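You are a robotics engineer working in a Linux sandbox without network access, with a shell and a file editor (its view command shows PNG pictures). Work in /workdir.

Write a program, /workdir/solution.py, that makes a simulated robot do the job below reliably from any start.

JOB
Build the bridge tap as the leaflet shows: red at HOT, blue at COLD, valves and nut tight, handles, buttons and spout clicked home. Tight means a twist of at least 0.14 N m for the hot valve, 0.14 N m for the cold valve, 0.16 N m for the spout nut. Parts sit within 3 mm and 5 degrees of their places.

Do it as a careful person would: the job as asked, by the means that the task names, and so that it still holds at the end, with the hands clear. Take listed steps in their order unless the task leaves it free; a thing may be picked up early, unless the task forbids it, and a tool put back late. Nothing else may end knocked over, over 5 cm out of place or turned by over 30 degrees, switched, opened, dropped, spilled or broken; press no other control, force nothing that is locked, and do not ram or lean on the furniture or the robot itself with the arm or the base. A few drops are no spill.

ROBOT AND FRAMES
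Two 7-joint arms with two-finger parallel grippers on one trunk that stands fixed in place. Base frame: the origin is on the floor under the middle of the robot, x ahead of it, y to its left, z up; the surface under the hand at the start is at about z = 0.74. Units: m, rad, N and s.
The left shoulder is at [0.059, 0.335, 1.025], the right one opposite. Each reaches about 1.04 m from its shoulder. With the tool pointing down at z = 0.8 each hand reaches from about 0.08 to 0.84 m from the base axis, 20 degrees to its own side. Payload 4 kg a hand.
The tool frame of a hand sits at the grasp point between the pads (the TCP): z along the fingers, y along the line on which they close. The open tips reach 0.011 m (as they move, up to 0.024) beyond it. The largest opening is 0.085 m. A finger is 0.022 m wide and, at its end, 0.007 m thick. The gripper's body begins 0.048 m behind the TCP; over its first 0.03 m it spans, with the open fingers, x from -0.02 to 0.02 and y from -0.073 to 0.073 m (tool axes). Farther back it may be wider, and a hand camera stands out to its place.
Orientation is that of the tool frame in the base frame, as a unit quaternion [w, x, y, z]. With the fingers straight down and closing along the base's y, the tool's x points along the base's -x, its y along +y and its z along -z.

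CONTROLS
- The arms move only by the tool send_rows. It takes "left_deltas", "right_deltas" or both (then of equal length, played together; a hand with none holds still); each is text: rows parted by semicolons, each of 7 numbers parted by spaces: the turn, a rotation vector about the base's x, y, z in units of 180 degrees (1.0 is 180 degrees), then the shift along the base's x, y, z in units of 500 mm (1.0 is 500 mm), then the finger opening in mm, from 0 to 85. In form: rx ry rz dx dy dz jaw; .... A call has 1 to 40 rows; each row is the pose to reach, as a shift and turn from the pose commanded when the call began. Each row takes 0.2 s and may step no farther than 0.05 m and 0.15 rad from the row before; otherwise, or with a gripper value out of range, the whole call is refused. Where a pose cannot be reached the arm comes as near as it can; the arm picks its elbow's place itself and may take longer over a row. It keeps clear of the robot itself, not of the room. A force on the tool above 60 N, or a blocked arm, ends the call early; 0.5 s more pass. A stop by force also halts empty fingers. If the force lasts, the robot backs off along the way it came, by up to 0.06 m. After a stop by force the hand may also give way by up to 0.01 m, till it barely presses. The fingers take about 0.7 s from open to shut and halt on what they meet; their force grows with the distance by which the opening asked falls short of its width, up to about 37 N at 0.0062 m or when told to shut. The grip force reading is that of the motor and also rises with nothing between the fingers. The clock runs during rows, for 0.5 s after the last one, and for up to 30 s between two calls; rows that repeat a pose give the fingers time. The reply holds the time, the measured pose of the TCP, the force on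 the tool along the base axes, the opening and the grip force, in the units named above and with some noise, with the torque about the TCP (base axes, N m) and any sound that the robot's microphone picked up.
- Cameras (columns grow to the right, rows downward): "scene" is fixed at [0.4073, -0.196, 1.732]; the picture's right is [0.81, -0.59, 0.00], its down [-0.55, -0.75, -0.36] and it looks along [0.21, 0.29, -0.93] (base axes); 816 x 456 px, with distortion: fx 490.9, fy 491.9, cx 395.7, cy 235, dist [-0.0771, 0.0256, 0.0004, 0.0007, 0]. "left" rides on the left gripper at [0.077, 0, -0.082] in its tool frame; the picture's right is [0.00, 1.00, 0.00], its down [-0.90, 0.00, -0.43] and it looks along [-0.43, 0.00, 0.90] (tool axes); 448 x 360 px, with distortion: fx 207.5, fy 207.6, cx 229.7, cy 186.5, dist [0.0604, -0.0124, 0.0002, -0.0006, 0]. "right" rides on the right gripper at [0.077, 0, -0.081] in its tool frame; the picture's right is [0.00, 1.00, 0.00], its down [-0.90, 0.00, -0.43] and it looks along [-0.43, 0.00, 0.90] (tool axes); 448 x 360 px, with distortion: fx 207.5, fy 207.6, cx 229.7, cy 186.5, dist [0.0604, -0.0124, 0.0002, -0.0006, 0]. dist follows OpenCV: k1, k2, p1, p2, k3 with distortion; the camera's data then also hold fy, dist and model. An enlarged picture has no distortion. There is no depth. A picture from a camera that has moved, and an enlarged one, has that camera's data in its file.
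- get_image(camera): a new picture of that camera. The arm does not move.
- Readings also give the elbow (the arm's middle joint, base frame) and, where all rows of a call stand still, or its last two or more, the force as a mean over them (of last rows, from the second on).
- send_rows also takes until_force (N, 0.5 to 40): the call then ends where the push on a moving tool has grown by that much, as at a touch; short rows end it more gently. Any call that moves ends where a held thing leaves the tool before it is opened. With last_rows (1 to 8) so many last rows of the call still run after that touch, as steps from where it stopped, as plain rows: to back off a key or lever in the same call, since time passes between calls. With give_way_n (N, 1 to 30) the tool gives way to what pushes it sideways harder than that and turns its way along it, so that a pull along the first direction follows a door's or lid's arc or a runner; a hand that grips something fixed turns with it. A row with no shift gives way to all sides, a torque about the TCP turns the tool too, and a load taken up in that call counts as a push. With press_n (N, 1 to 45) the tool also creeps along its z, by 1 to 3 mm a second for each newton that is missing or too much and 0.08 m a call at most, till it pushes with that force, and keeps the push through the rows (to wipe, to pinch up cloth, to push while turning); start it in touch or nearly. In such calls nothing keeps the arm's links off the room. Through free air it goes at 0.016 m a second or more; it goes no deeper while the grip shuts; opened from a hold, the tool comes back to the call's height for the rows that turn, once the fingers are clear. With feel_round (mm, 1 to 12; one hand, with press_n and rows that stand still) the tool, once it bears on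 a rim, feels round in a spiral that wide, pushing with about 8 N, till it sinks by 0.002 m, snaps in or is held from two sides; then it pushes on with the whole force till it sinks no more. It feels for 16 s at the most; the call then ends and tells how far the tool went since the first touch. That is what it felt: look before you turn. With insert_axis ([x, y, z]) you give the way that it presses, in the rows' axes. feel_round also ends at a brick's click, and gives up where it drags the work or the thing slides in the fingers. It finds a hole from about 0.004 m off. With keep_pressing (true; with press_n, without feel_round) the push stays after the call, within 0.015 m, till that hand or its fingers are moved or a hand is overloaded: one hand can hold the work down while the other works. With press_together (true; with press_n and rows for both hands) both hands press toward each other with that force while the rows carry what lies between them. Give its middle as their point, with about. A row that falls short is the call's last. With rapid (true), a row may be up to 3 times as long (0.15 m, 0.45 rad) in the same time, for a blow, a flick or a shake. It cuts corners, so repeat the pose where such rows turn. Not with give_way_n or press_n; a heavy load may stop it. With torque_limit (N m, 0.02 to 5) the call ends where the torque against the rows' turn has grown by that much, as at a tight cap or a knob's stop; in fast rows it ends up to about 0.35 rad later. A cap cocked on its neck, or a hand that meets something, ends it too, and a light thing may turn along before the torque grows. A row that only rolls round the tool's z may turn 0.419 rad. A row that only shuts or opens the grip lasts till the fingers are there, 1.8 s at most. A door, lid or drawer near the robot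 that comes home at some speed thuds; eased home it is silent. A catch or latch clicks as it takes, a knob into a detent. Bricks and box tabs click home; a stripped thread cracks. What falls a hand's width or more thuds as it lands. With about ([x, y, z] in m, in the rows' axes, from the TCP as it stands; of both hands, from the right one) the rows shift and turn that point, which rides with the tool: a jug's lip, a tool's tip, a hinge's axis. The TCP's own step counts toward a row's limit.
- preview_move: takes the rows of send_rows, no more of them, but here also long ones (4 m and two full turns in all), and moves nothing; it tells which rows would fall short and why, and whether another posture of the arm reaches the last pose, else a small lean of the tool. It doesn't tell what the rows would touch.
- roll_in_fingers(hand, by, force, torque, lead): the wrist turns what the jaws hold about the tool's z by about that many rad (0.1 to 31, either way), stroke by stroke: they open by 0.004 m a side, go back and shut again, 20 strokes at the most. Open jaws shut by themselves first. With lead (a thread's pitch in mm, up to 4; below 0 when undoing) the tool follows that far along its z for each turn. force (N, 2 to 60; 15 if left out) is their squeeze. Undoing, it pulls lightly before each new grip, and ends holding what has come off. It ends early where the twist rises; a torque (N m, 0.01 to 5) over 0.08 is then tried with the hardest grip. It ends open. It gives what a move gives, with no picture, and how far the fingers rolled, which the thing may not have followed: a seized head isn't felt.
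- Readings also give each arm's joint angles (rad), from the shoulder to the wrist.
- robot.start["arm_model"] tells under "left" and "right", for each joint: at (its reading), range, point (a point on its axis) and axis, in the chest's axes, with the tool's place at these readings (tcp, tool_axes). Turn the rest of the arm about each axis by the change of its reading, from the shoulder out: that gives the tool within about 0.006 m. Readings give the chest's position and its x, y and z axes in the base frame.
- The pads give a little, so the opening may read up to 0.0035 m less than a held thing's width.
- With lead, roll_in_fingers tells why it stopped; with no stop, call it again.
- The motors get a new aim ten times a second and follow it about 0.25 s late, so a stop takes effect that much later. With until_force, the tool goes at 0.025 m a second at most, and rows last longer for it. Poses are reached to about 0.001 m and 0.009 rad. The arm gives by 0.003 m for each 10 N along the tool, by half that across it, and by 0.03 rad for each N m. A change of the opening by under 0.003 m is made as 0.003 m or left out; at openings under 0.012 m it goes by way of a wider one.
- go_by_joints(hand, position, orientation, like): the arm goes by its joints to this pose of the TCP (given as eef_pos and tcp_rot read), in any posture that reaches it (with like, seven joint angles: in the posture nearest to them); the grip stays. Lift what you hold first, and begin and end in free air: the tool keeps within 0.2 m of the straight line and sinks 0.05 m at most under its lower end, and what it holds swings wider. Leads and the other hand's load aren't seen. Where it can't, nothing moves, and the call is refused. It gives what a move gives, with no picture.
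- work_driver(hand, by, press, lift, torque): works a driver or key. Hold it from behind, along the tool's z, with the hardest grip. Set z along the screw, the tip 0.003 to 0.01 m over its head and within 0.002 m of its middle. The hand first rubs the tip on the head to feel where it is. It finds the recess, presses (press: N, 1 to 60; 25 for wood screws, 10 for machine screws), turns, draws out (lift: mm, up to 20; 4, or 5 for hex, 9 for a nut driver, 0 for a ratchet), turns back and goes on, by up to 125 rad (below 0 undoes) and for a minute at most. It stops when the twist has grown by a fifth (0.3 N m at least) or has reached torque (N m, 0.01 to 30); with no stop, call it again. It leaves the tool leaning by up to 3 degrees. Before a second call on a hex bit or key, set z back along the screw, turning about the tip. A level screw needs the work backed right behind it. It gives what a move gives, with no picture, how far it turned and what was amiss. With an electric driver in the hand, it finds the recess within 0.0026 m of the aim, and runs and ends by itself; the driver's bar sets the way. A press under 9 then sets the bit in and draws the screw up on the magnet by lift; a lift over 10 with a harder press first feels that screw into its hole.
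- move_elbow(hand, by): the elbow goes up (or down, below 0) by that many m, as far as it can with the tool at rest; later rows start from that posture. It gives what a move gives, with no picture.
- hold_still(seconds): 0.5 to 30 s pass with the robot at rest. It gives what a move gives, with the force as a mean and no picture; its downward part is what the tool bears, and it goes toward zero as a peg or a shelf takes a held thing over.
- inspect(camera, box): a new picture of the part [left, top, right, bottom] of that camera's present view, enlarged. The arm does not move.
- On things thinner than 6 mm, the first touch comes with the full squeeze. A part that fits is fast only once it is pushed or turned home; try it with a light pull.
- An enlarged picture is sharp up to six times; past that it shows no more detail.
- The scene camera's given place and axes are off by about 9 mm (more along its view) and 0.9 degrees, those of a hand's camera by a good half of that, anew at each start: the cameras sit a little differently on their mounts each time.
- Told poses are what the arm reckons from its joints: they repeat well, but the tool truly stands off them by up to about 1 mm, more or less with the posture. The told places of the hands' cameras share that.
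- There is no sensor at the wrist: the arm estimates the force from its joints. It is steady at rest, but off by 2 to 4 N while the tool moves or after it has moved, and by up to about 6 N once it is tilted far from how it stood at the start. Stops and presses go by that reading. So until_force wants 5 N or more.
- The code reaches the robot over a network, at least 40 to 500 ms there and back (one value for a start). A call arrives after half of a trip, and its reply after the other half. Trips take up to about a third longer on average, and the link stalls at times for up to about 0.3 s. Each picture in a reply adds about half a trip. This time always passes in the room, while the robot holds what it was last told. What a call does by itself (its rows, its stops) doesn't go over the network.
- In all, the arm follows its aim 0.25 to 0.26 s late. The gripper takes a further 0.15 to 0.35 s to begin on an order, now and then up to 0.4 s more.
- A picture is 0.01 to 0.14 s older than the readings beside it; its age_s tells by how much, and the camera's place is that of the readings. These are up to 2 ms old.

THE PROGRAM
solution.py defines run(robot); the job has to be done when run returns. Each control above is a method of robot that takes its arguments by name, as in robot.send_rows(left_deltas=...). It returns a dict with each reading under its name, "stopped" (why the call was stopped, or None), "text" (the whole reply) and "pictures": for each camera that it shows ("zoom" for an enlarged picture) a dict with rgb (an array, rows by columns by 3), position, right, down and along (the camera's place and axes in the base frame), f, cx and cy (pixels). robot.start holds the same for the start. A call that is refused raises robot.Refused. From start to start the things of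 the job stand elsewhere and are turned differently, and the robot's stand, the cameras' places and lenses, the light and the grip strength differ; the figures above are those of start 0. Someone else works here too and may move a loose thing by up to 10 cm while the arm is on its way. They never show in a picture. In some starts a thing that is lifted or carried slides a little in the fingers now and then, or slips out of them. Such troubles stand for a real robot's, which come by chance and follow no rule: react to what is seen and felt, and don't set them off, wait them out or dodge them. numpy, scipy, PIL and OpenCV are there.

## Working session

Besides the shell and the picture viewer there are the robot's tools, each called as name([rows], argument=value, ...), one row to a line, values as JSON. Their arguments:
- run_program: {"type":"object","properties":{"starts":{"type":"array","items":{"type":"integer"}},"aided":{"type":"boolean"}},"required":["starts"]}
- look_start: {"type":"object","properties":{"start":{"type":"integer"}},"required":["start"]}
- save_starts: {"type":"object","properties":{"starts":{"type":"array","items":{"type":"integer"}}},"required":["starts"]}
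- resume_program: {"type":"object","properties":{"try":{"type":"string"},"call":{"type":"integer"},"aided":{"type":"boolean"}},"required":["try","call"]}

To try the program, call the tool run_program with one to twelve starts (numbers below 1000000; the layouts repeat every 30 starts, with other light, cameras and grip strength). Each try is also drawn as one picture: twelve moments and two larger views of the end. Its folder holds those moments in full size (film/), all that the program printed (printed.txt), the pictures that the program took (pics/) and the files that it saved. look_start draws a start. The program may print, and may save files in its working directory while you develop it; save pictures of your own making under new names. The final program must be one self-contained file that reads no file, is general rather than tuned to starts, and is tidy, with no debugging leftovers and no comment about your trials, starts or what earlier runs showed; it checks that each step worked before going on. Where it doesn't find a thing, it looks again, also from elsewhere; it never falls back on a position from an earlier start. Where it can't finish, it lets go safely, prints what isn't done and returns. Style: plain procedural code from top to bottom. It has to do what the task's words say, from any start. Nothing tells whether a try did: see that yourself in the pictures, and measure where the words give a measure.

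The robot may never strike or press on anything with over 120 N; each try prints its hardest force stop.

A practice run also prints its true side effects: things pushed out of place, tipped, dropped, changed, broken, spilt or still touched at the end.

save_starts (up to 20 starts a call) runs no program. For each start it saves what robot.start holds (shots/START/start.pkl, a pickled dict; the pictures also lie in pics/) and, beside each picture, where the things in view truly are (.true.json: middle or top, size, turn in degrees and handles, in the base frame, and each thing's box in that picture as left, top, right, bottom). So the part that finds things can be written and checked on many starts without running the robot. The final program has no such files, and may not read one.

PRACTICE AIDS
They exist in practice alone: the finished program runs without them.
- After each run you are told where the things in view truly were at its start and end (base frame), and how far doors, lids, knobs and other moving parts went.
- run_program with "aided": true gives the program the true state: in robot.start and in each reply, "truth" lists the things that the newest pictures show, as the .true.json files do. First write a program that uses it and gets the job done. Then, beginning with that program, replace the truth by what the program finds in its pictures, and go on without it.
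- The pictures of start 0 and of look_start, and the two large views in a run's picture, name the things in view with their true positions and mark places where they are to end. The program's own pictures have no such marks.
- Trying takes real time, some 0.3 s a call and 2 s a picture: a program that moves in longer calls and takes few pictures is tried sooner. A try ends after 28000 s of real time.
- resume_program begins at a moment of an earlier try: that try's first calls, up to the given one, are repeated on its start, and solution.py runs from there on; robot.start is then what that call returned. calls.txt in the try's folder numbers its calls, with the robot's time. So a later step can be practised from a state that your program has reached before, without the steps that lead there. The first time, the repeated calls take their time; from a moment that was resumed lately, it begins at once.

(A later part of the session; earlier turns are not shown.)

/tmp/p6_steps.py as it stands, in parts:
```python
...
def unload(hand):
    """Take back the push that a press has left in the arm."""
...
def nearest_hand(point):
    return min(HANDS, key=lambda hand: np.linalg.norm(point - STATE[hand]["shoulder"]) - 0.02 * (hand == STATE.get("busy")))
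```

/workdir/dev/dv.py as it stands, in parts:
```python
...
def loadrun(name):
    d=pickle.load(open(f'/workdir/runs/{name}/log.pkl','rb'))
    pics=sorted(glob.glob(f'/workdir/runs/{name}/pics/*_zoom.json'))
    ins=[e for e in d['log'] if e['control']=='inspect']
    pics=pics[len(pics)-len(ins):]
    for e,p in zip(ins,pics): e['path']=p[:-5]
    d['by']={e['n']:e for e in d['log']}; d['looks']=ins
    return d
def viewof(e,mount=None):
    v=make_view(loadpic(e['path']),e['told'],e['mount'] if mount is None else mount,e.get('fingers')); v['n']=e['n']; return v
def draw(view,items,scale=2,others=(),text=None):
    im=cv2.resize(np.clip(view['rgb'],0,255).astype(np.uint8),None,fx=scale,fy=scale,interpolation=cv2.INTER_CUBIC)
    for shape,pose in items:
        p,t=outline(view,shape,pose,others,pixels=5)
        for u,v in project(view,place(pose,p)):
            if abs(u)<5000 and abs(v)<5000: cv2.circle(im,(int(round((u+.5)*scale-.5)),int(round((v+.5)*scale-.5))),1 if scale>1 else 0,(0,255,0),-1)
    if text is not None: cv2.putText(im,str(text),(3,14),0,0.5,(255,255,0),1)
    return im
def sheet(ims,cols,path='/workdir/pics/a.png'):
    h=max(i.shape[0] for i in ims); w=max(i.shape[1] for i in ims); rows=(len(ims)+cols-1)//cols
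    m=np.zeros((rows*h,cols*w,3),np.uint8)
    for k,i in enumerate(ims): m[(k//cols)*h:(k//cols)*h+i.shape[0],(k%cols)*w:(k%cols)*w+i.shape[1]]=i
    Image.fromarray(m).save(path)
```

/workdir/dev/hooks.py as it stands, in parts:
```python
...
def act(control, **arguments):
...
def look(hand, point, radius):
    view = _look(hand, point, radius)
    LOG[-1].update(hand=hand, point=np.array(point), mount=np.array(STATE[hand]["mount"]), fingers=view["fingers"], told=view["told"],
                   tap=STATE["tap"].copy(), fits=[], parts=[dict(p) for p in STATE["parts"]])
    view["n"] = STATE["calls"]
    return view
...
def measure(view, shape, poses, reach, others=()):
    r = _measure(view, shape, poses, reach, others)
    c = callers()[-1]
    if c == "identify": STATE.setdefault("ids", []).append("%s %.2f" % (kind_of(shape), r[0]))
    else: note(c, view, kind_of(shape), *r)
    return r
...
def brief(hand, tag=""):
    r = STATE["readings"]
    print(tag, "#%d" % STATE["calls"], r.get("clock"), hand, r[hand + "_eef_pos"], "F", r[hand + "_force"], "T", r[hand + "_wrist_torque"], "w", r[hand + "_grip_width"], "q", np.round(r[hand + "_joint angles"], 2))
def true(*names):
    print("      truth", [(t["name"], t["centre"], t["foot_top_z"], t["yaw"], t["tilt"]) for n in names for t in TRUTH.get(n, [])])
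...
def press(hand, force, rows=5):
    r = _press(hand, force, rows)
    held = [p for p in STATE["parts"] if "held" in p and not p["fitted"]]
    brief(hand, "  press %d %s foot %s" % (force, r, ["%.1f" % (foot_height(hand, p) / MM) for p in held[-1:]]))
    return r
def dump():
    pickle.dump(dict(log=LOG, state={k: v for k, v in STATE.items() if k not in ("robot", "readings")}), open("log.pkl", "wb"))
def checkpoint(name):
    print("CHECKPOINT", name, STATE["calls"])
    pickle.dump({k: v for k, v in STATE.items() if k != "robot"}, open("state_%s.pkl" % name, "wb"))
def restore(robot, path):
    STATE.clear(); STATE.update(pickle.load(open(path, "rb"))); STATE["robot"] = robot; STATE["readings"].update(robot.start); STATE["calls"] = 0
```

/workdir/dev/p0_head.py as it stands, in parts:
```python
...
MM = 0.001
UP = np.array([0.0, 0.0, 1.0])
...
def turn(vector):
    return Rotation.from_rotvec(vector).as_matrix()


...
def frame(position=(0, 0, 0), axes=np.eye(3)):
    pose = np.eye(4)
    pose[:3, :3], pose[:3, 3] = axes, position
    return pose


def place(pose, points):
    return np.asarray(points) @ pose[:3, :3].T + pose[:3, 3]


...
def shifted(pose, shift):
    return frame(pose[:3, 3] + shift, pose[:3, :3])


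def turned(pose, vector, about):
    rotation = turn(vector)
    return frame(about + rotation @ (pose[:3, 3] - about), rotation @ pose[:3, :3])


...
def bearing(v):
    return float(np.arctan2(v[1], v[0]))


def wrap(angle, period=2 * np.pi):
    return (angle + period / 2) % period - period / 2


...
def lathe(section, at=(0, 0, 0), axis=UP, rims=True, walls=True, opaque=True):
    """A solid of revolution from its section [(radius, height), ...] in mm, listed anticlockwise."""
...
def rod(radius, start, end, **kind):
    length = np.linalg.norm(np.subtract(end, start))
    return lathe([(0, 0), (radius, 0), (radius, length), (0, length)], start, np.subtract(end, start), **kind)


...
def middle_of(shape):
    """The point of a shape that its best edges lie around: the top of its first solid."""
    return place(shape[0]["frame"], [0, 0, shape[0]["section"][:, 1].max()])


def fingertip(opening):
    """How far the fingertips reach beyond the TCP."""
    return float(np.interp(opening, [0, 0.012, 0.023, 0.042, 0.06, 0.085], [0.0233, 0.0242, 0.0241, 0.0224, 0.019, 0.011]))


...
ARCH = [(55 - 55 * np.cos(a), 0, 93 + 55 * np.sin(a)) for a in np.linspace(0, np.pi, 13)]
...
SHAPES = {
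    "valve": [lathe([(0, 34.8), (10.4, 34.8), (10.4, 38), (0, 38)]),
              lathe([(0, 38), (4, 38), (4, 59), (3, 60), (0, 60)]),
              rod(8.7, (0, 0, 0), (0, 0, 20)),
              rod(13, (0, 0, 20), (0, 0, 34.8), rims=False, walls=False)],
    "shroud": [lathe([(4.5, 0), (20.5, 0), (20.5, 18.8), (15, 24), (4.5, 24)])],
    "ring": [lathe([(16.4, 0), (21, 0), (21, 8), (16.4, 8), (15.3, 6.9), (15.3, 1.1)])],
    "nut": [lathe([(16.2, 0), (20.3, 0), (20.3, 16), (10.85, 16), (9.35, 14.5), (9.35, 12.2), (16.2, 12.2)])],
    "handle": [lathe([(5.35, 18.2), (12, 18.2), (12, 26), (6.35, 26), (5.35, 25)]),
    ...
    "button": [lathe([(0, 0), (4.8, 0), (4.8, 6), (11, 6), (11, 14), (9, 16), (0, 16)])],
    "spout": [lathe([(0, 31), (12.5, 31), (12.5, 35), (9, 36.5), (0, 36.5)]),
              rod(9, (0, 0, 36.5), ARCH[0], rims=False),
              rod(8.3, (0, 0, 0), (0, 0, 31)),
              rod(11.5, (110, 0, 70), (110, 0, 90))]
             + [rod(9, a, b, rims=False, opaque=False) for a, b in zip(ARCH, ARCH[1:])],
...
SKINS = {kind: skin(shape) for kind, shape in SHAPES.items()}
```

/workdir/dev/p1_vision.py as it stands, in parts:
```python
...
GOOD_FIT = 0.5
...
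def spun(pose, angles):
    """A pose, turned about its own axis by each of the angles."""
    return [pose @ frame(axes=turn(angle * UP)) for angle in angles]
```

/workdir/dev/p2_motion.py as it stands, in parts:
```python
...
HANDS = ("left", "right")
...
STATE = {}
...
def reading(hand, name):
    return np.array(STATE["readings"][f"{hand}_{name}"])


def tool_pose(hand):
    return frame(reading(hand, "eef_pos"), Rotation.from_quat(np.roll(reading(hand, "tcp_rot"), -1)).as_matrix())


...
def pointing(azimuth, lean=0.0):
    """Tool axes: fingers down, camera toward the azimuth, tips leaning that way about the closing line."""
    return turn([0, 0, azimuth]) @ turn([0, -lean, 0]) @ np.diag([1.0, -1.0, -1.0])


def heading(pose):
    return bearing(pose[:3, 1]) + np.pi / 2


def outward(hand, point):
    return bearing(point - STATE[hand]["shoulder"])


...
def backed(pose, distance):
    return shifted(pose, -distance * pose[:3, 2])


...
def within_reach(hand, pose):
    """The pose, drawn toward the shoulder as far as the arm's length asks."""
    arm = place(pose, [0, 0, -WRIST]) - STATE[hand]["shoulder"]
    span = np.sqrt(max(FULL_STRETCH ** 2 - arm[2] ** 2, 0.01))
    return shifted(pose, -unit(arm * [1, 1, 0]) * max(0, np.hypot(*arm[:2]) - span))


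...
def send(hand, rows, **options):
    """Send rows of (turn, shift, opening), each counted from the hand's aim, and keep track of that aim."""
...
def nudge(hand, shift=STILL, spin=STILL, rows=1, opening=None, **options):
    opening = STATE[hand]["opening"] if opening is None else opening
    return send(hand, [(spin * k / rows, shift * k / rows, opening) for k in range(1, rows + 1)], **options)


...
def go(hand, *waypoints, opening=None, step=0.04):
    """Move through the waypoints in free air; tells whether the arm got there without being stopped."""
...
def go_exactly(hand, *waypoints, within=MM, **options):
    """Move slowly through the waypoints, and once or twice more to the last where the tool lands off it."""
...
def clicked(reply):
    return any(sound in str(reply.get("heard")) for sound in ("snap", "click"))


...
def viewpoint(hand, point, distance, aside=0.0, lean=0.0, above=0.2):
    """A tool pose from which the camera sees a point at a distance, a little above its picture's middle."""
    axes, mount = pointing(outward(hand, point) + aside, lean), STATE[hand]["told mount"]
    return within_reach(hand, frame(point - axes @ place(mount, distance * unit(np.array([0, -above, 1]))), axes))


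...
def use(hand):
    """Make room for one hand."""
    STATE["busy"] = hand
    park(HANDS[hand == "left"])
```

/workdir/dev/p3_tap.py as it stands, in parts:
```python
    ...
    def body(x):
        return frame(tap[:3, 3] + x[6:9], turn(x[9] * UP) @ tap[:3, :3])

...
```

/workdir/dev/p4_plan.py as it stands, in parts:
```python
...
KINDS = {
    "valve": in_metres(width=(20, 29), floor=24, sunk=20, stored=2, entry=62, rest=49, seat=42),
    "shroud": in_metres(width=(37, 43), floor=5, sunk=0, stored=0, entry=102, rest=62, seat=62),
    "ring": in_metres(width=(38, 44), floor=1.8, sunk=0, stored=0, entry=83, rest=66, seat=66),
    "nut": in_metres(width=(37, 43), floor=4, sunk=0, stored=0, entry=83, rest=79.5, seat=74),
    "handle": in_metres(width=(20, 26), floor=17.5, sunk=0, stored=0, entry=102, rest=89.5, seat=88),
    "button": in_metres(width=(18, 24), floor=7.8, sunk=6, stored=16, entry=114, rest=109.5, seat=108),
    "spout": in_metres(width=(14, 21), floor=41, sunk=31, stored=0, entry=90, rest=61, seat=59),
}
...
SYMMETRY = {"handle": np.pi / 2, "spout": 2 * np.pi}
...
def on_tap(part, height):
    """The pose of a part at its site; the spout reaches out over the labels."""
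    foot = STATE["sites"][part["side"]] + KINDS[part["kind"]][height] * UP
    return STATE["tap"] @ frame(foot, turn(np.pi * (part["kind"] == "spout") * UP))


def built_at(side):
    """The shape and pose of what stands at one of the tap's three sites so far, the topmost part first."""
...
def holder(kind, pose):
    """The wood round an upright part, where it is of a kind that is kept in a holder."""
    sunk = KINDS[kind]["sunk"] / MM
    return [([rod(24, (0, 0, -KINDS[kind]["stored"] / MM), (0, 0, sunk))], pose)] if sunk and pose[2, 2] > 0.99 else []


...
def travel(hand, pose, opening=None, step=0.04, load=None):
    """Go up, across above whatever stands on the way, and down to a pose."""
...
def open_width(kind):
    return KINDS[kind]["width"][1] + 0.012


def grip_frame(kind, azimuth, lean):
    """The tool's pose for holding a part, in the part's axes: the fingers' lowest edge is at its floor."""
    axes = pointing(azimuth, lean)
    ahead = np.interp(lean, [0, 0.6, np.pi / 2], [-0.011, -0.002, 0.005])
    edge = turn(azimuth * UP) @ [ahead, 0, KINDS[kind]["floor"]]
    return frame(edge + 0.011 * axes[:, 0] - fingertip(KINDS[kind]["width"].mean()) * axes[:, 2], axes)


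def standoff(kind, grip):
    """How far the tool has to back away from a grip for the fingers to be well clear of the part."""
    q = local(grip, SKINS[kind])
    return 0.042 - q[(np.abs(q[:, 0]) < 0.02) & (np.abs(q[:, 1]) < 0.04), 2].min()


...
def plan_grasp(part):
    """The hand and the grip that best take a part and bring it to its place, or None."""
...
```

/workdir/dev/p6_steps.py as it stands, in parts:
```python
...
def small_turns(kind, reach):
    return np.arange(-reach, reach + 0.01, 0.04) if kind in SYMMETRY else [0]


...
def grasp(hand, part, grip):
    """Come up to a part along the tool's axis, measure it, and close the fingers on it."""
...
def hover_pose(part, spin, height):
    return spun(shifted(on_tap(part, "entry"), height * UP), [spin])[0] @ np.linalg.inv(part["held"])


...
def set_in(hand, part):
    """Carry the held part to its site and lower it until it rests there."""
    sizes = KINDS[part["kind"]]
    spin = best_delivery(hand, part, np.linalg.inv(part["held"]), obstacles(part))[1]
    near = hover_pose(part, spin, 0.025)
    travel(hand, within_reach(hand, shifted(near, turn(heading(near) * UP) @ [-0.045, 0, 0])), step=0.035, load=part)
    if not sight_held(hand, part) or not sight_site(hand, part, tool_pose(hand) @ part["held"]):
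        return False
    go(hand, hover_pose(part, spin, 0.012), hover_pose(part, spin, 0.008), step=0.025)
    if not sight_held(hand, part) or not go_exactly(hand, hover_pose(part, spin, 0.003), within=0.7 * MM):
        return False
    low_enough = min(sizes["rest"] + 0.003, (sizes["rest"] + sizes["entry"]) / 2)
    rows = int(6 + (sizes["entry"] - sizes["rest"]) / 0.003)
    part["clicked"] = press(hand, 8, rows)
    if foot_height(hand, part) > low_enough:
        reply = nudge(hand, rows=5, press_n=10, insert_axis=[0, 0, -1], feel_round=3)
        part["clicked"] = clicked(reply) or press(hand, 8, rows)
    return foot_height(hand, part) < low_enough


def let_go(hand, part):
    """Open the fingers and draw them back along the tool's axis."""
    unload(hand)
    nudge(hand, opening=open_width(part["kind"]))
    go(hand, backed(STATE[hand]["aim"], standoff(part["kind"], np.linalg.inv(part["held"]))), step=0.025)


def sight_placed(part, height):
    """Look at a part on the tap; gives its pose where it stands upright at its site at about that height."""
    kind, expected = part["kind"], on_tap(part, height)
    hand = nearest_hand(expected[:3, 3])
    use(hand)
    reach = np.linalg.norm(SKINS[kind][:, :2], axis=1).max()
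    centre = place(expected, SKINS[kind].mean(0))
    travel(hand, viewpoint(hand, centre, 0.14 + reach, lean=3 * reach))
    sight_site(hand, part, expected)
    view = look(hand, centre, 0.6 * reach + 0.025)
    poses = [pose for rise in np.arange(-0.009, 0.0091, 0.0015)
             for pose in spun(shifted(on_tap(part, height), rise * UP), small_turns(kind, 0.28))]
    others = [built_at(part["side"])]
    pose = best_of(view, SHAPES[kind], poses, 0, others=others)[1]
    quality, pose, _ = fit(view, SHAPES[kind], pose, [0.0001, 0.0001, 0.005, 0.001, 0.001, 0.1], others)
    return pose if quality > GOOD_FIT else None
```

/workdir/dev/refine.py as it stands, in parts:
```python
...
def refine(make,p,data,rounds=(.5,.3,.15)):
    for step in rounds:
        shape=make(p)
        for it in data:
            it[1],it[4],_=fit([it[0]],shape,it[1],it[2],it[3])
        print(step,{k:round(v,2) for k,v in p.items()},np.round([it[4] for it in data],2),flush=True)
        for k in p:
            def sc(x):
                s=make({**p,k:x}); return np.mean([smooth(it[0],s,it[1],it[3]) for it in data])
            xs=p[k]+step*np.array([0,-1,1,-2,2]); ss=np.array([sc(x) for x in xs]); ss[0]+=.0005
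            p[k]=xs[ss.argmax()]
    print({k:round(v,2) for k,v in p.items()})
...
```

View /workdir/pics/a.png

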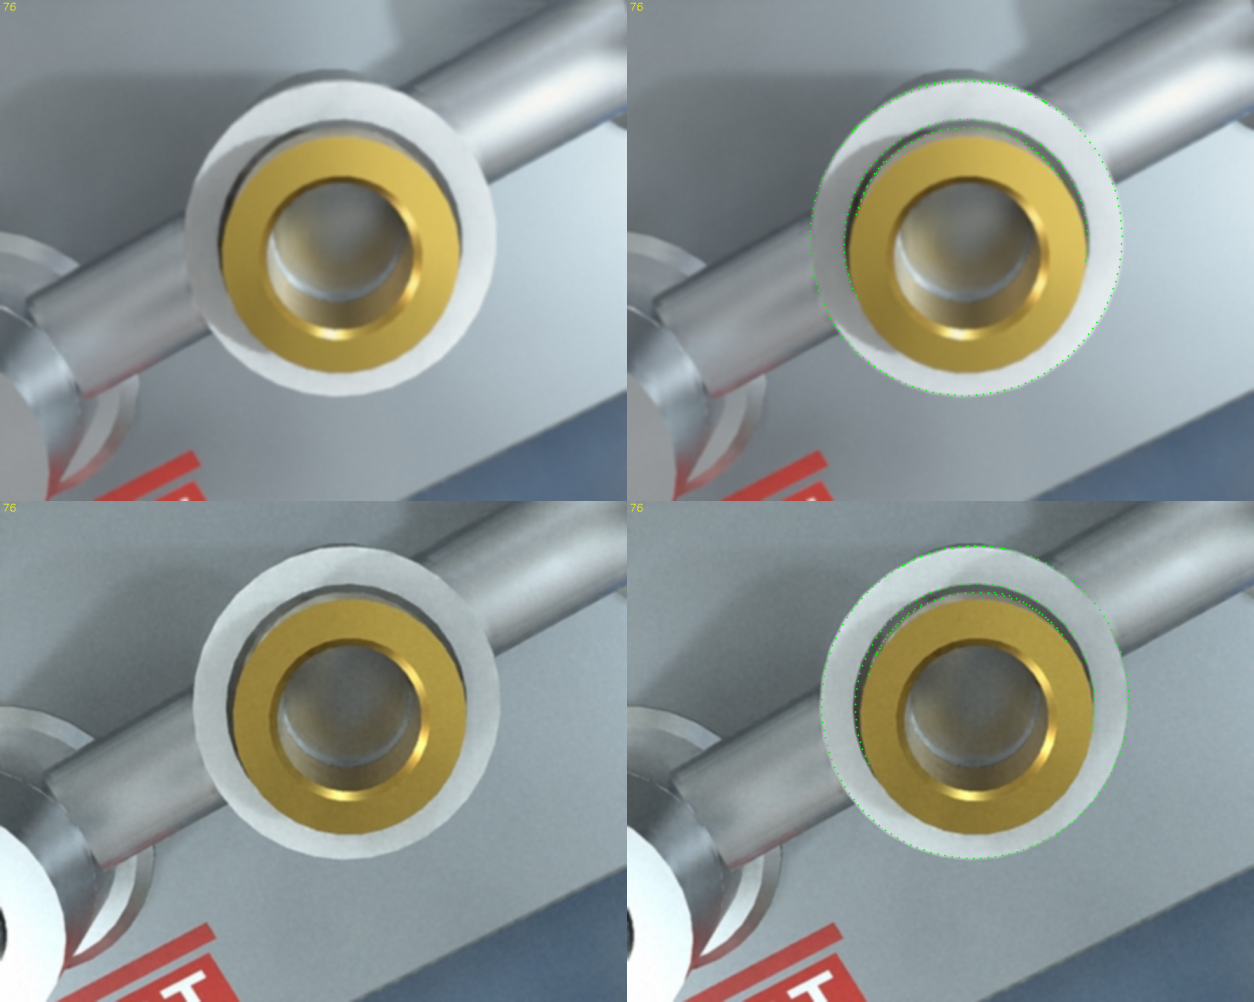

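```bash
cd /workdir; cp dev/p6_steps.py dev/old/p6_ctx3.py; python3 - <<'E'
import re
def sub(path,a,b,cnt=1):
    s=open(path).read(); assert a in s,(path,a); open(path,'w').write(s.replace(a,b,cnt))
sub('dev/p0_head.py','[(16.2, 0), (20.3, 0), (20.3, 16), (10.85, 16), (9.35, 14.5), (9.35, 12.2), (16.2, 12.2)]','[(16.3, 0), (20.5, 0), (20.5, 16), (10.95, 16), (9.45, 14.5), (9.45, 12.2), (16.3, 12.2)]')
sub('dev/p0_head.py','93 + 55','91 + 55')
sub('dev/p0_head.py','''[lathe([(0, 31), (12.5, 31), (12.5, 35), (9, 36.5), (0, 36.5)]),
              rod(9, (0, 0, 36.5), ARCH[0], rims=False),
              rod(8.3, (0, 0, 0), (0, 0, 31)),
              rod(11.5, (110, 0, 70), (110, 0, 90))]''','''[lathe([(0, 30), (12.5, 30), (12.5, 33), (9, 34.5), (0, 34.5)]),
              rod(9, (0, 0, 34.5), ARCH[0], rims=False),
              rod(8.3, (0, 0, 0), (0, 0, 30)),
              rod(11.5, (110, 0, 68), (110, 0, 88))]''')
sub('dev/p4_plan.py','floor=41, sunk=31, stored=0, entry=90, rest=61, seat=59','floor=38, sunk=30, stored=0, entry=90, rest=62, seat=60')
s=open('dev/p6_steps.py').read()
s=s[:s.index('def sight_placed')]
s=s.replace('''    near = hover_pose(part, spin, 0.025)
    travel(hand, within_reach(hand, shifted(near, turn(heading(near) * UP) @ [-0.045, 0, 0])), step=0.035, load=part)
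''','''    near = hover_pose(part, spin, 0.025)
    aside = turn(heading(near) * UP) @ [-0.045, 0, 0] + on_tap(part, "rest")[:3, :3] @ SKINS[part["kind"]].mean(0) * [1, 1, 0]
    travel(hand, within_reach(hand, shifted(near, aside)), step=0.035, load=part)
''')
s+='''def sight_placed(part, height):
    """Look at a part on the tap; tells whether it stands upright at its site at that height, and notes its pose."""
    kind, expected = part["kind"], on_tap(part, height)
    hand = nearest_hand(expected[:3, 3])
    use(hand)
    reach = np.linalg.norm(SKINS[kind][:, :2], axis=1).max()
    centre = place(expected, SKINS[kind].mean(0))
    travel(hand, viewpoint(hand, centre, 0.14 + reach, lean=3 * reach), opening=open_width(kind))
    view = look(hand, centre, 0.6 * reach + 0.025)
    quality, pose = measure(view, SHAPES[kind], spun(expected, small_turns(kind, 0.4)), 0.008, [built_at(part["side"])])
    shift = pose[:3, 3] - expected[:3, 3]
    if quality < GOOD_FIT or abs(shift[2]) > 0.003 or pose[2, 2] < np.cos(0.07):
        return False
    part["pose"] = pose
    return True
'''
open('dev/p6_steps.py','w').write(s)
E
cat > dev/p7_fast.py <<'E'


# ---------------------------------------------------------------- making fast

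STROKE = 4 * np.pi / 3
PITCH = 1.5 * MM
TIGHT = 0.3
PUSHES = (15, 25, 35, 45)
SQUARE = np.radians(2)


def screw_home(part):
    """Turn a part that rests on its thread clockwise, stroke by stroke; tells whether it came tight."""
    kind, pose = part["kind"], part["pose"]
    hand, opening = nearest_hand(pose[:3, 3]), KINDS[kind]["width"][1] + 0.009
    start = frame(pose[:3, 3]) @ grip_frame(kind, outward(hand, pose[:3, 3]) + STROKE / 2, 0)
    travel(hand, backed(start, standoff(kind, grip_frame(kind, 0, 0))), opening)
    thread, lead = KINDS[kind]["rest"] - KINDS[kind]["seat"], PITCH * STROKE / (2 * np.pi)
    for sunk in np.arange(0, thread + 2 * lead, lead):
        if not go_exactly(hand, shifted(start, -min(sunk, thread) * UP)):
            return False
        # The first stroke presses lightly, so that the thread takes.
        sink = lead + 0.002 * (sunk == 0)
        steps = np.arange(12) / 11
        if send(hand, [(-STROKE * t * UP, -sink * t * UP, 0) for t in steps], torque_limit=1.3 * TIGHT)["stopped"]:
            break
        send(hand, [(STROKE * t * UP, (sink - lead) * t * UP, opening) for t in steps])
    for _ in range(3):
        reply = act("roll_in_fingers", hand=hand, by=7, force=20, torque=TIGHT, lead=PITCH / MM)
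        STATE[hand].update(aim=tool_pose(hand), opening=float(reading(hand, "grip_width")))
        if reply["stopped"]:
            break
    go(hand, shifted(STATE[hand]["aim"], 0.04 * UP), step=0.02)
    return "twist" in str(reply["stopped"])


def skew(part):
    """The turn that a cross or a spout on the tap still needs."""
    if part["kind"] not in SYMMETRY:
        return 0.0
    return wrap(bearing(on_tap(part, "seat")[:3, 0]) - bearing(part["pose"][:3, 0]), SYMMETRY[part["kind"]])


def set_square(part):
    """Turn a cross or a spout on the tap in line with the body."""
    hand, grip = plan_grasp(part)
    pose, away = part["pose"] @ grip, standoff(part["kind"], grip)
    use(hand)
    travel(hand, within_reach(hand, backed(pose, away)), open_width(part["kind"]))
    if go_exactly(hand, backed(pose, away - 0.012), pose):
        nudge(hand, opening=0)
        go(hand, *(turned(pose, t * skew(part) * UP, part["pose"][:3, 3]) for t in (0.25, 0.5, 0.75, 1)))
    part["held"] = np.linalg.inv(grip)
    let_go(hand, part)


def push_home(part):
    """Push on a part's top with shut fingertips, harder and harder; tells whether it clicked."""
    top = place(part["pose"], middle_of(SHAPES[part["kind"]]))
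    hand = nearest_hand(top)
    pose = frame(top + (fingertip(0) + 0.003) * UP, pointing(outward(hand, top)))
    travel(hand, backed(pose, 0.02), 0)
    home = go_exactly(hand, pose) and any(press(hand, force) for force in PUSHES)
    unload(hand)
    go(hand, backed(pose, 0.03), step=0.02)
    return home
E
cat > dev/x5.py <<'E'
def run(robot):
    try:
        restore(robot, "/workdir/runs/015_start6/state_tight.pkl")
        part = STATE["parts"][10]
        part["pose"][2, 3] += 0.002
        hand, grip = plan_grasp(part)
        if not grasp(hand, part, grip): return print("no grasp")
        brief(hand, "grip"); true("swivel spout")
        go(hand, shifted(STATE[hand]["aim"], 0.045 * UP), step=0.02)
        if not set_in(hand, part): return print("not in")
        true("swivel spout")
        for f in (15, 25, 35, 45):
            if press(hand, f): break
        look(hand, on_tap(part, "entry")[:3, 3], 0.05); true("swivel spout", "tap body")
        let_go(hand, part)
        part["pose"] = on_tap(part, "seat")
        print(sight_placed(part, "seat"), np.degrees(skew(part)))
        checkpoint("spout")
        part["pose"] = spun(part["pose"], [0.1])[0]
        print(np.degrees(skew(part)))
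        set_square(part)
        print(sight_placed(part, "seat"), np.degrees(skew(part)))
        set_square(part)
        print(sight_placed(part, "seat"), np.degrees(skew(part)))
        c = place(part["pose"], [0.05, 0, 0.08])
        for h in HANDS:
            use(h); travel(h, viewpoint(h, c, 0.25, lean=1.2, above=0.1), 0.085); look(h, c, 0.11)
    finally:
        dump()
E
dev/build.sh dev/hooks.py dev/x5.py; tail -3 runs/015_start6/calls.txt; head -3 runs/015_start6/calls.txt
```

```text
1230 solution.py
221 310.6 s send_rows
222 310.7 s inspect
223 311.0 s inspect
1 7.3 s go_by_joints
2 14.5 s go_by_joints
3 17.4 s send_rows
```

resume_program(try="015_start6", call=215, aided=true)

```text
start 6: the program ran to its end; ended at 380 s after 45 calls; force stops 0; side effects: none; picture: runs/016_start6/film.png
truly, at the start (base frame, m): valve shroud middle [0.595, 0.27, 0.763], turned -90.0 degrees; valve shroud middle [0.675, 0.27, 0.763], turned -90.0 degrees; bearing ring middle [0.755, 0.27, 0.755], turned -90.0 degrees; hot valve middle [0.66, 0.18, 0.783], turned -90.0 degrees; hot handle middle [0.595, -0.28, 0.764], turned -90.0 degrees; hot button middle [0.765, 0.18, 0.775], turned -90.0 degrees; cold valve middle [0.595, 0.18, 0.783], turned -90.0 degrees; cold handle middle [0.695, -0.28, 0.764], turned -70.0 degrees; cold button middle [0.715, 0.18, 0.775], turned -90.0 degrees; spout nut middle [0.57, -0.185, 0.759], turned -90.0 degrees; swivel spout middle [0.82, -0.074, 0.828], turned 180.0 degrees; tap body middle [0.665, 0.0, 0.792], turned -90.0 degrees; tap board middle [0.685, 0.0, 0.761], turned -90.0 degrees
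truly, at the end (base frame, m): valve shroud middle [0.595, 0.27, 0.763], turned -90.0 degrees; valve shroud middle [0.688, 0.298, 0.763], turned -92.0 degrees; bearing ring middle [0.665, 0.0, 0.821], turned -120.0 degrees; hot valve middle [0.66, 0.18, 0.783], turned -90.0 degrees; hot handle middle [0.595, -0.28, 0.764], turned -90.0 degrees; hot button middle [0.765, 0.18, 0.775], turned -90.0 degrees; cold valve middle [0.595, 0.18, 0.783], turned -90.0 degrees; cold handle middle [0.695, -0.28, 0.764], turned -70.0 degrees; cold button middle [0.715, 0.18, 0.775], turned -90.0 degrees; spout nut middle [0.665, 0.0, 0.833], turned -75.0 degrees; swivel spout middle [0.611, 0.001, 0.889], turned -91.0 degrees; tap body middle [0.665, 0.0, 0.792], turned -90.0 degrees; tap board middle [0.685, 0.0, 0.761], turned -90.0 degrees
  close_look   #2 301s spout  q 0.79 [ 819.2 -130.6  751.4] tilt [0.  1.9] up 1.00 yaw 91.5 | true [0.82, -0.074, 0.828] foot 0.748 yaw 180.0 tilt 2
grip #4 304.4 right [0.8094, -0.1311, 0.814] F [-0.1, 0.4, 1.9] T [0.05, 0.14, -0.02] w 0.0179 q [ 0.34  0.96  0.13  1.45  0.91 -0.09 -0.95]
      truth [('swivel spout', [0.82, -0.074, 0.828], [0.748, 0.908], 180.0, 2)]
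  sight_held   #7 310s spout  q 0.80 [631.7 -44.7 864.8] tilt [-0.1  0.2] up 1.00 yaw 178.9 | true [0.577, -0.042, 0.943] foot 0.865 yaw -92.0 tilt 0
  sight_site   #8 310s site   q 0.70 [664.8  -0.1 751. ] tilt [-0. -0.] up 1.00 yaw -0.2 | true [0.665, 0.0, 0.792] foot 0.751 yaw -90.0 tilt 0
  sight_held   #10 312s spout  q 0.82 [664.9   0.1 849.6] tilt [-0.1 -0. ] up 1.00 yaw 179.7 | true [0.61, 0.001, 0.928] foot 0.85 yaw -91.0 tilt 0
  press 8 False foot ['60.5'] #13 318.2 right [0.6671, -0.0096, 0.8747] F [-1.7, 0.7, 6.0] T [-0.2, -0.12, 0.13] w 0.0179 q [-0.16  1.48 -1.53  0.78  0.71  1.35  1.3 ]
      truth [('swivel spout', [0.611, 0.001, 0.89], [0.812, 0.968], -91.0, 0)]
  press 15 False foot ['60.4'] #14 319.8 right [0.6671, -0.0098, 0.8745] F [-3.3, -0.5, 13.4] T [-0.2, -0.01, 0.15] w 0.0179 q [-0.16  1.48 -1.53  0.78  0.71  1.35  1.3 ]
   ! 15 321.3 ['press', 'nudge', 'send'] {'heard': 'snap'}
  press 25 True foot ['59.7'] #15 321.3 right [0.6671, -0.0101, 0.8738] F [-5.0, -1.7, 22.2] T [-0.29, 0.16, 0.13] w 0.0179 q [-0.16  1.48 -1.53  0.78  0.7   1.35  1.31]
      truth [('swivel spout', [0.611, 0.001, 0.889], [0.811, 0.967], -91.0, 0), ('tap body', [0.665, 0.0, 0.792], [0.751, 0.834], -90.0, 0)]
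  sight_placed #21 329s spout  q 0.41 [663.7  -2.8 811. ] tilt [-0. -0.] up 1.00 yaw 177.7 | true [0.611, 0.001, 0.889] foot 0.811 yaw -91.0 tilt 0
False 0.0
CHECKPOINT spout 21
-5.729577951308212
  sight_placed #30 346s spout  q 0.61 [665.2  -0.2 811. ] tilt [-0.  0.] up 1.00 yaw 179.3 | true [0.611, 0.001, 0.889] foot 0.811 yaw -91.0 tilt 0
True 0.5905592980977528
  sight_placed #39 364s spout  q 0.55 [663.9   0.3 811. ] tilt [-0. -0.] up 1.00 yaw 179.6 | true [0.611, 0.001, 0.889] foot 0.811 yaw -91.0 tilt 0
True 0.28666713284350853
```

```bash
cd /workdir; cat > /tmp/v.py <<'E'
exec(open('/workdir/dev/dv.py').read())
d=loadrun('016_start6'); STATE.update(d['state'])
ims=[]
for e in d['looks']:
    if e['n'] in (2,7): continue
    v=viewof(e); STATE['tap']=e['tap']; STATE['parts']=e['parts']
    items=[((SHAPES[k] if k in SHAPES else built_at(None)[0]),p) for tag,k,q,p in e['fits']] or [(SHAPES['spout'],frame([.665,0,.811],turn((np.pi-.015)*UP)))]
    ims.append(draw(v,items,2,text=e['n']))
sheet([cv2.resize(i,None,fx=.6,fy=.6,interpolation=cv2.INTER_AREA) for i in ims],3)
for e in d['log']:
    if 21<e['n']<31 and e['control']=='send_rows': r=e['reply']; print(e['n'],e['tag'][-4:],r['right_eef_pos'],r['right_grip_width'],r['right_wrist_torque'],[t['yaw'] for t in e['truth'] or [] if t['name']=='swivel spout'])
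E
python3 /tmp/v.py
```

```text
22 ['park', 'travel', 'go', 'send'] [0.4794, -0.4188, 1.0052] 0.0327 [0.08, 0.03, -0.12] [-91.0]
23 ['set_square', 'travel', 'go', 'send'] [0.4793, -0.4189, 1.0052] 0.0327 [0.24, -0.03, -0.05] [-91.0]
24 ['set_square', 'go_exactly', 'go', 'send'] [0.4792, -0.4189, 1.0052] 0.0327 [0.25, -0.03, -0.05] [-91.0]
25 ['run', 'set_square', 'nudge', 'send'] [0.4792, -0.4188, 1.0052] 0.0327 [0.25, -0.03, -0.05] [-91.0]
26 ['run', 'set_square', 'go', 'send'] [0.4792, -0.4188, 1.0053] 0.0327 [0.25, -0.03, -0.05] [-91.0]
27 ['set_square', 'let_go', 'nudge', 'send'] [0.4792, -0.4188, 1.0052] 0.0327 [0.24, -0.03, -0.05] [-91.0]
28 ['set_square', 'let_go', 'go', 'send'] [0.4793, -0.4188, 1.0052] 0.0327 [0.26, -0.02, -0.06] [-91.0]
29 ['sight_placed', 'travel', 'go', 'send'] [0.4791, -0.4189, 1.0052] 0.0327 [0.27, -0.02, -0.03] [-91.0]
```

View /workdir/pics/a.png

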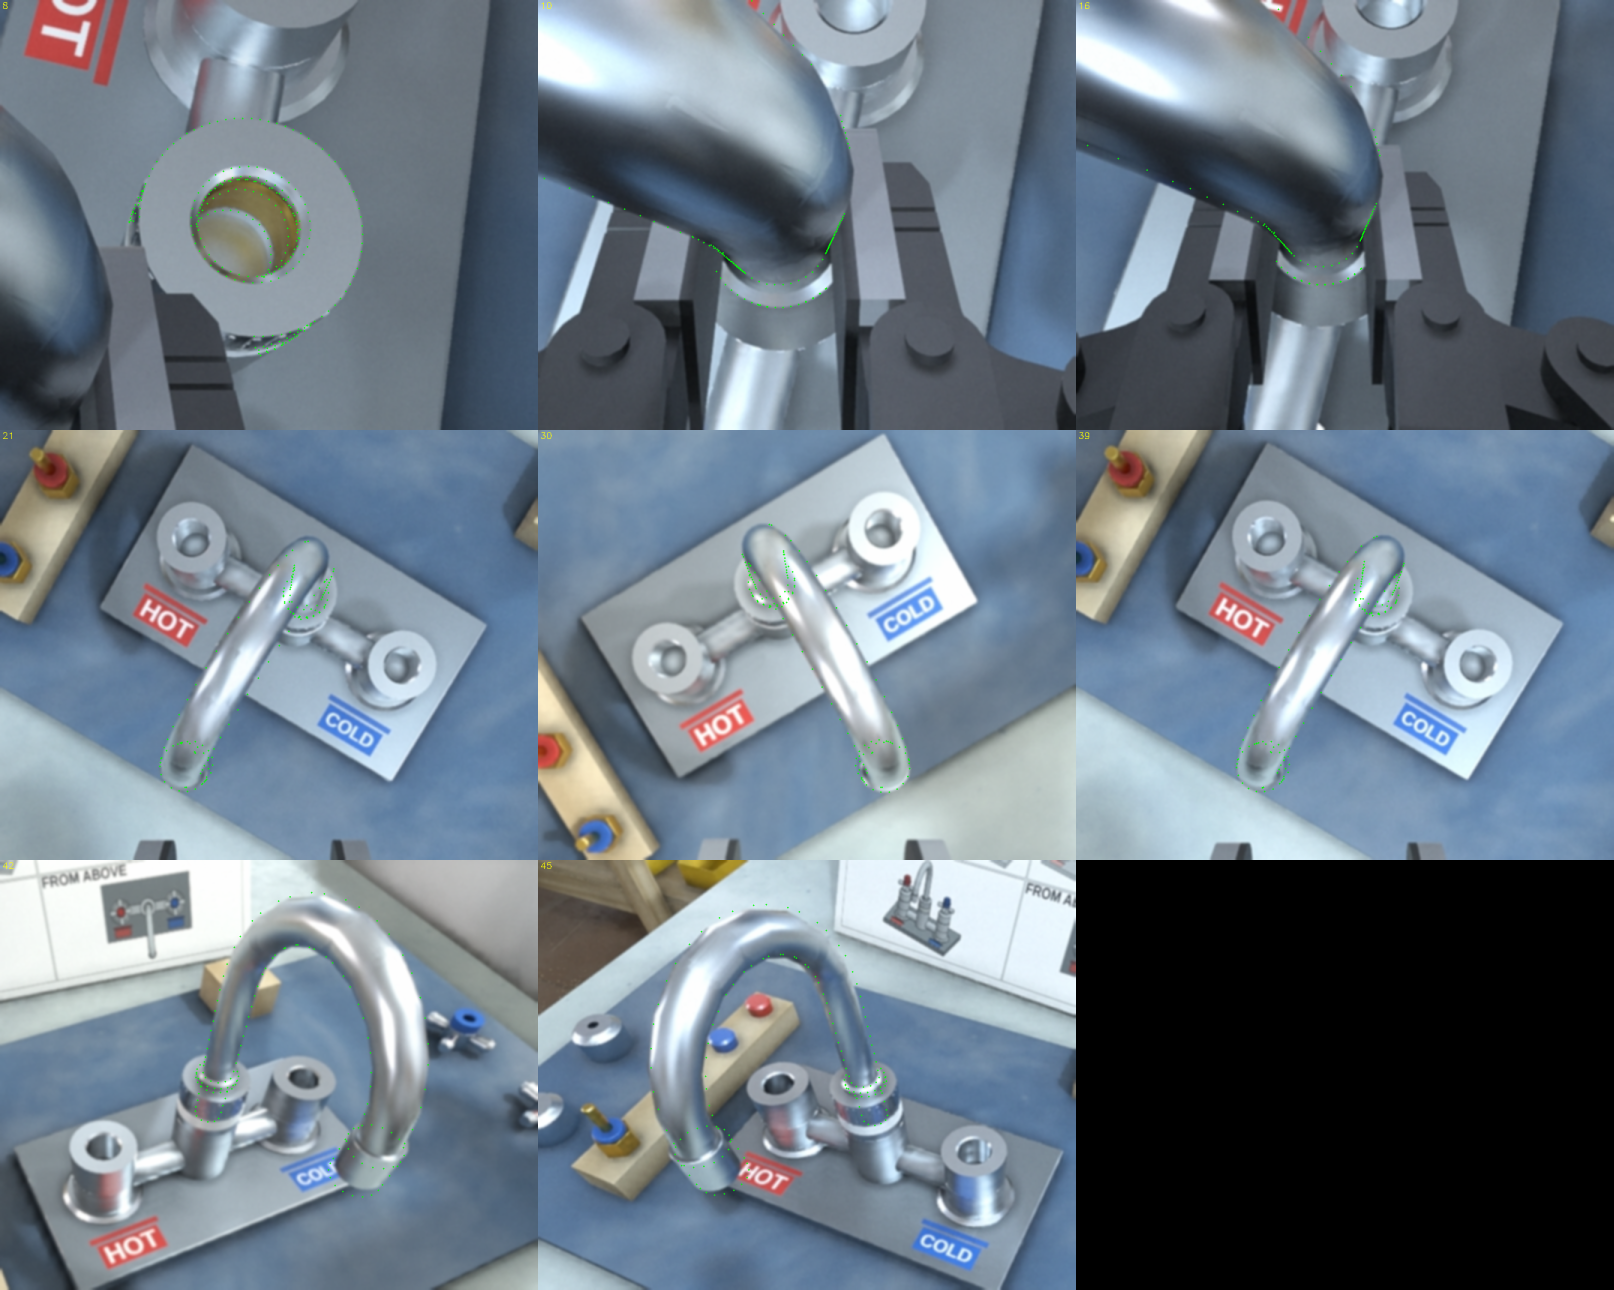

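```bash
cd /workdir; cat > dev/refine2.py <<'E'
import sys
_a=sys.argv; __name__='x'
exec(open('/workdir/dev/refine.py').read())
def spout(p):
    A=[(p['R']-p['R']*np.cos(a),0,p['hc']+p['V']*np.sin(a)) for a in np.linspace(0,np.pi,13)]
    return [lathe([(0,30),(p['rc'],30),(p['rc'],p['h1']),(p['r'],p['h2']),(0,p['h2'])]),rod(p['r'],(0,0,p['h2']),A[0],rims=False),rod(8.3,(0,0,0),(0,0,30)),
            rod(p['ro'],(2*p['R'],0,p['o1']),(2*p['R'],0,p['o2']))]+[rod(p['r'],a,b,rims=False) for a,b in zip(A,A[1:])]
p=dict(R=55,V=55,hc=89,r=9,rc=12.5,h1=33,h2=34.5,ro=11.5,o1=70,o2=88)
data=[]
d=loadrun('016_start6'); STATE.update(d['state'])
for e in d['looks']:
    if e['n'] in (21,30,39,42,45):
        data.append([viewof(e),frame([.6648,0,.811],turn((np.pi-.012)*UP)),[.0007,.0007,1e-5,.003,.003,.01],[built_at(None)],0])
    if e['n'] in (2,10):
        data.append([viewof(e),e['fits'][0][3],[.001,.001,.0002,.01,.01,.02],holder('spout',e['fits'][0][3]) if e['n']==2 else [],0])
for n in ('014_start6','014_start7'):
    d=loadrun(n)
    for e in d['looks']:
        for tag,k,q,pose in e['fits']:
            if k=='spout' and tag=='find_turn':
                pose=pose.copy(); pose[2,3]=.7515
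                data.append([viewof(e),pose,[.001,.001,.0002,.01,.01,.02],holder('spout',pose),0])
refine(spout,p,data,(1,.6,.4,.2))
sheet([cv2.resize(draw(it[0],[(spout(p),it[1])],2,others=it[3]),None,fx=.6,fy=.6,interpolation=cv2.INTER_AREA) for it in data],3)
for it in data: print(it[1][:3,3],np.degrees(bearing(it[1][:3,0])),it[4])
E
time python3 dev/refine2.py
```

```text
Traceback (most recent call last):
  File "/workdir/dev/refine2.py", line 23, in <module>
    refine(spout,p,data,(1,.6,.4,.2))
    ~~~~~~^^^^^^^^^^^^^^^^^^^^^^^^^^^
  File "<string>", line 21, in refine
  File "<string>", line 200, in fit
  File "<string>", line 94, in outline
TypeError: list indices must be integers or slices, not str

real	0m0.518s
user	0m0.611s
sys	0m0.068s
```

View /workdir/pics/a.png

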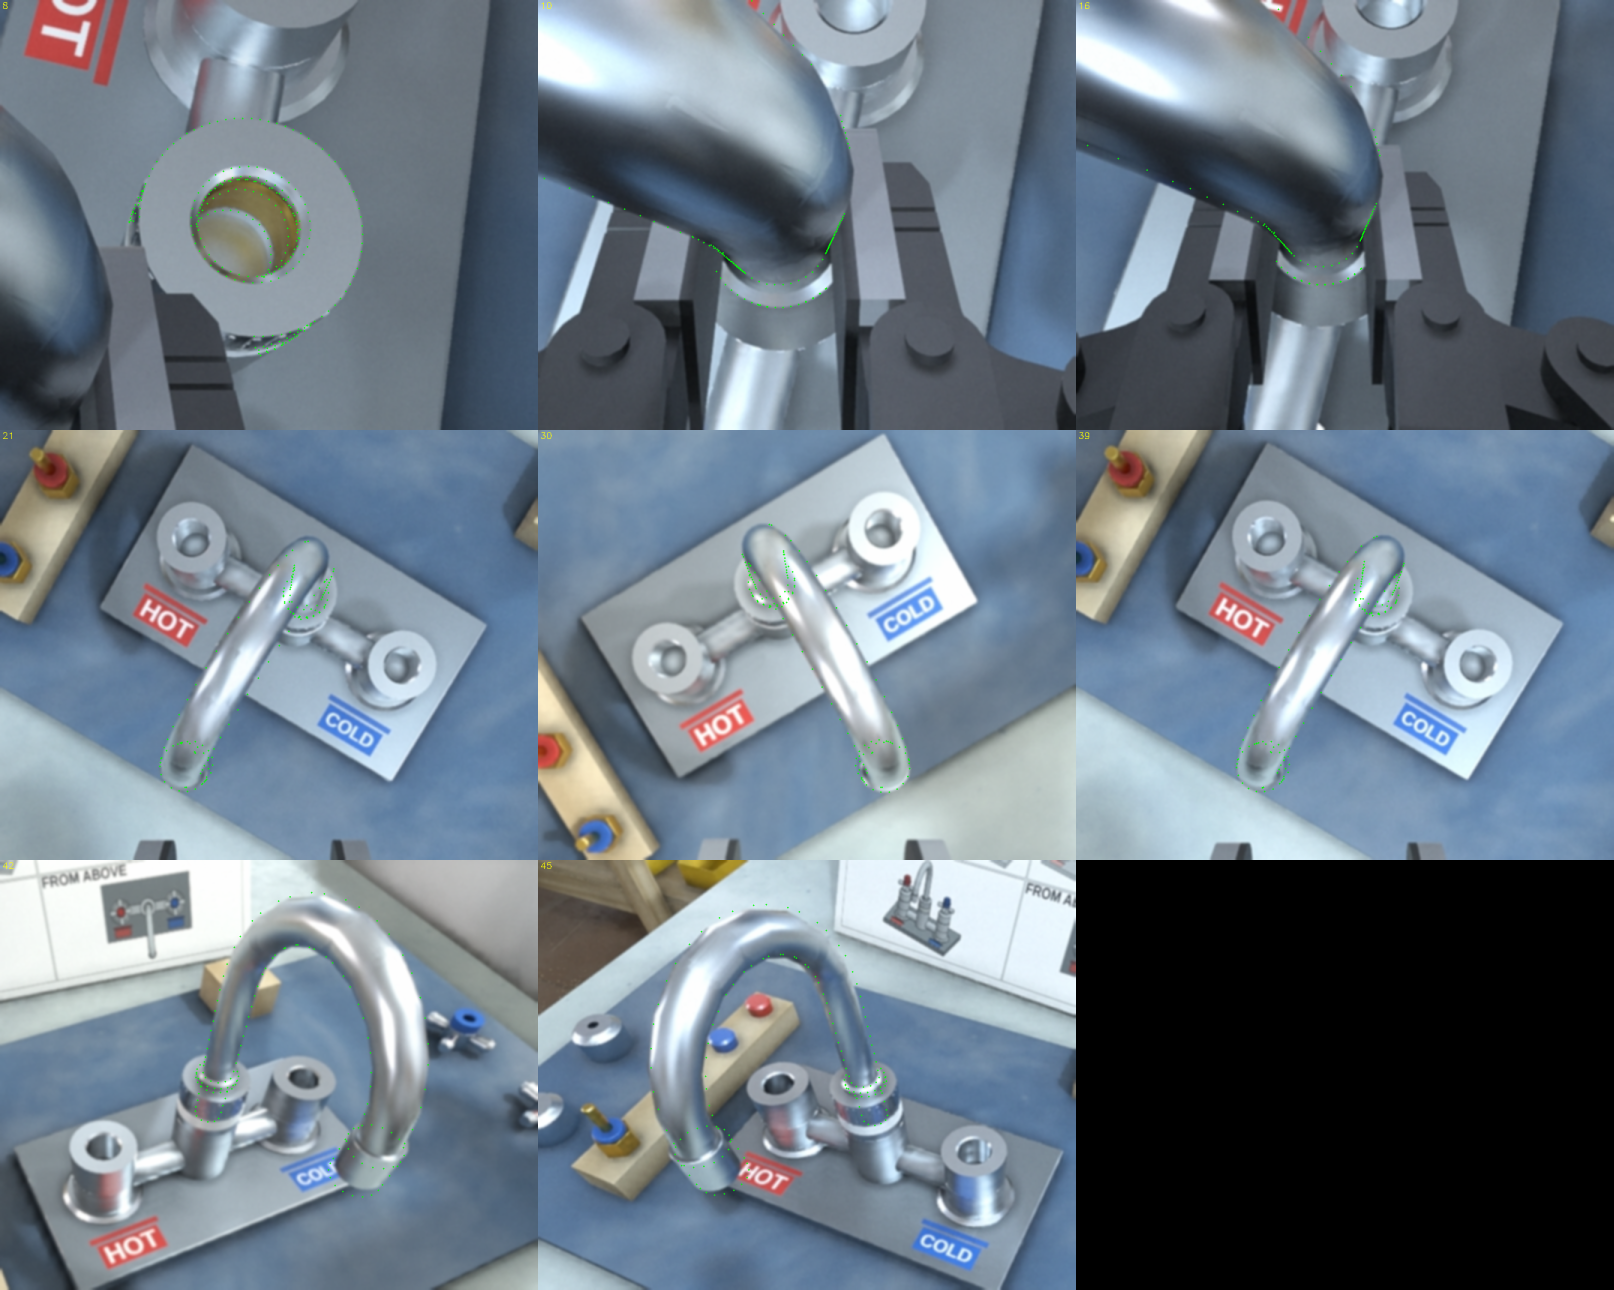

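```bash
cd /workdir; sed -i 's/it\[1\],it\[4\],_=fit(\[it\[0\]\],shape/it[4],it[1],_=fit(it[0],shape/' dev/refine.py; time python3 dev/refine2.py
```

```text
1 {'R': 55, 'V': 55, 'hc': 89, 'r': 9, 'rc': 12.5, 'h1': 33, 'h2': 34.5, 'ro': 11.5, 'o1': 70, 'o2': 88} [0.81 0.79 0.65 0.84 0.68 0.65 0.39 0.66 0.7 ]
0.6 {'R': np.int64(55), 'V': np.int64(55), 'hc': np.int64(89), 'r': np.int64(9), 'rc': np.float64(12.5), 'h1': np.int64(33), 'h2': np.float64(35.5), 'ro': np.float64(10.5), 'o1': np.int64(70), 'o2': np.int64(89)} [0.86 0.79 0.72 0.74 0.74 0.75 0.7  0.7  0.75]
0.4 {'R': np.float64(55.0), 'V': np.float64(55.0), 'hc': np.float64(89.0), 'r': np.float64(9.0), 'rc': np.float64(12.5), 'h1': np.float64(33.6), 'h2': np.float64(34.9), 'ro': np.float64(10.5), 'o1': np.float64(70.0), 'o2': np.float64(89.0)} [0.84 0.79 0.72 0.79 0.74 0.76 0.75 0.69 0.73]
0.2 {'R': np.float64(55.0), 'V': np.float64(55.0), 'hc': np.float64(89.0), 'r': np.float64(9.0), 'rc': np.float64(12.5), 'h1': np.float64(33.6), 'h2': np.float64(35.3), 'ro': np.float64(10.5), 'o1': np.float64(70.0), 'o2': np.float64(89.0)} [0.86 0.79 0.71 0.79 0.75 0.78 0.71 0.68 0.72]
{'R': np.float64(55.0), 'V': np.float64(55.0), 'hc': np.float64(89.0), 'r': np.float64(9.0), 'rc': np.float64(12.5), 'h1': np.float64(33.6), 'h2': np.float64(35.3), 'ro': np.float64(10.7), 'o1': np.float64(70.4), 'o2': np.float64(89.2)}
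[ 0.8188 -0.131   0.7514] 91.07596570030324 0.8645833333333334
[0.6649 0.0001 0.8496] 179.5593020901677 0.7898089171974523
[0.6645 0.0006 0.811 ] 179.4080049494516 0.7068965517241379
[ 0.6647 -0.0004  0.811 ] 179.2763605703316 0.7931034482758621
[0.6645 0.0007 0.811 ] 179.5230837788609 0.75
[ 0.6654 -0.0006  0.811 ] 179.6727868772478 0.7777777777777778
[0.6637 0.0016 0.811 ] 179.33634813190352 0.7101449275362319
[ 0.8192 -0.1295  0.7515] 89.9009064404556 0.680672268907563
[ 0.8217 -0.1307  0.7515] 89.30967444340308 0.7217391304347827
real	0m21.292s
user	0m21.374s
sys	0m0.092s
```

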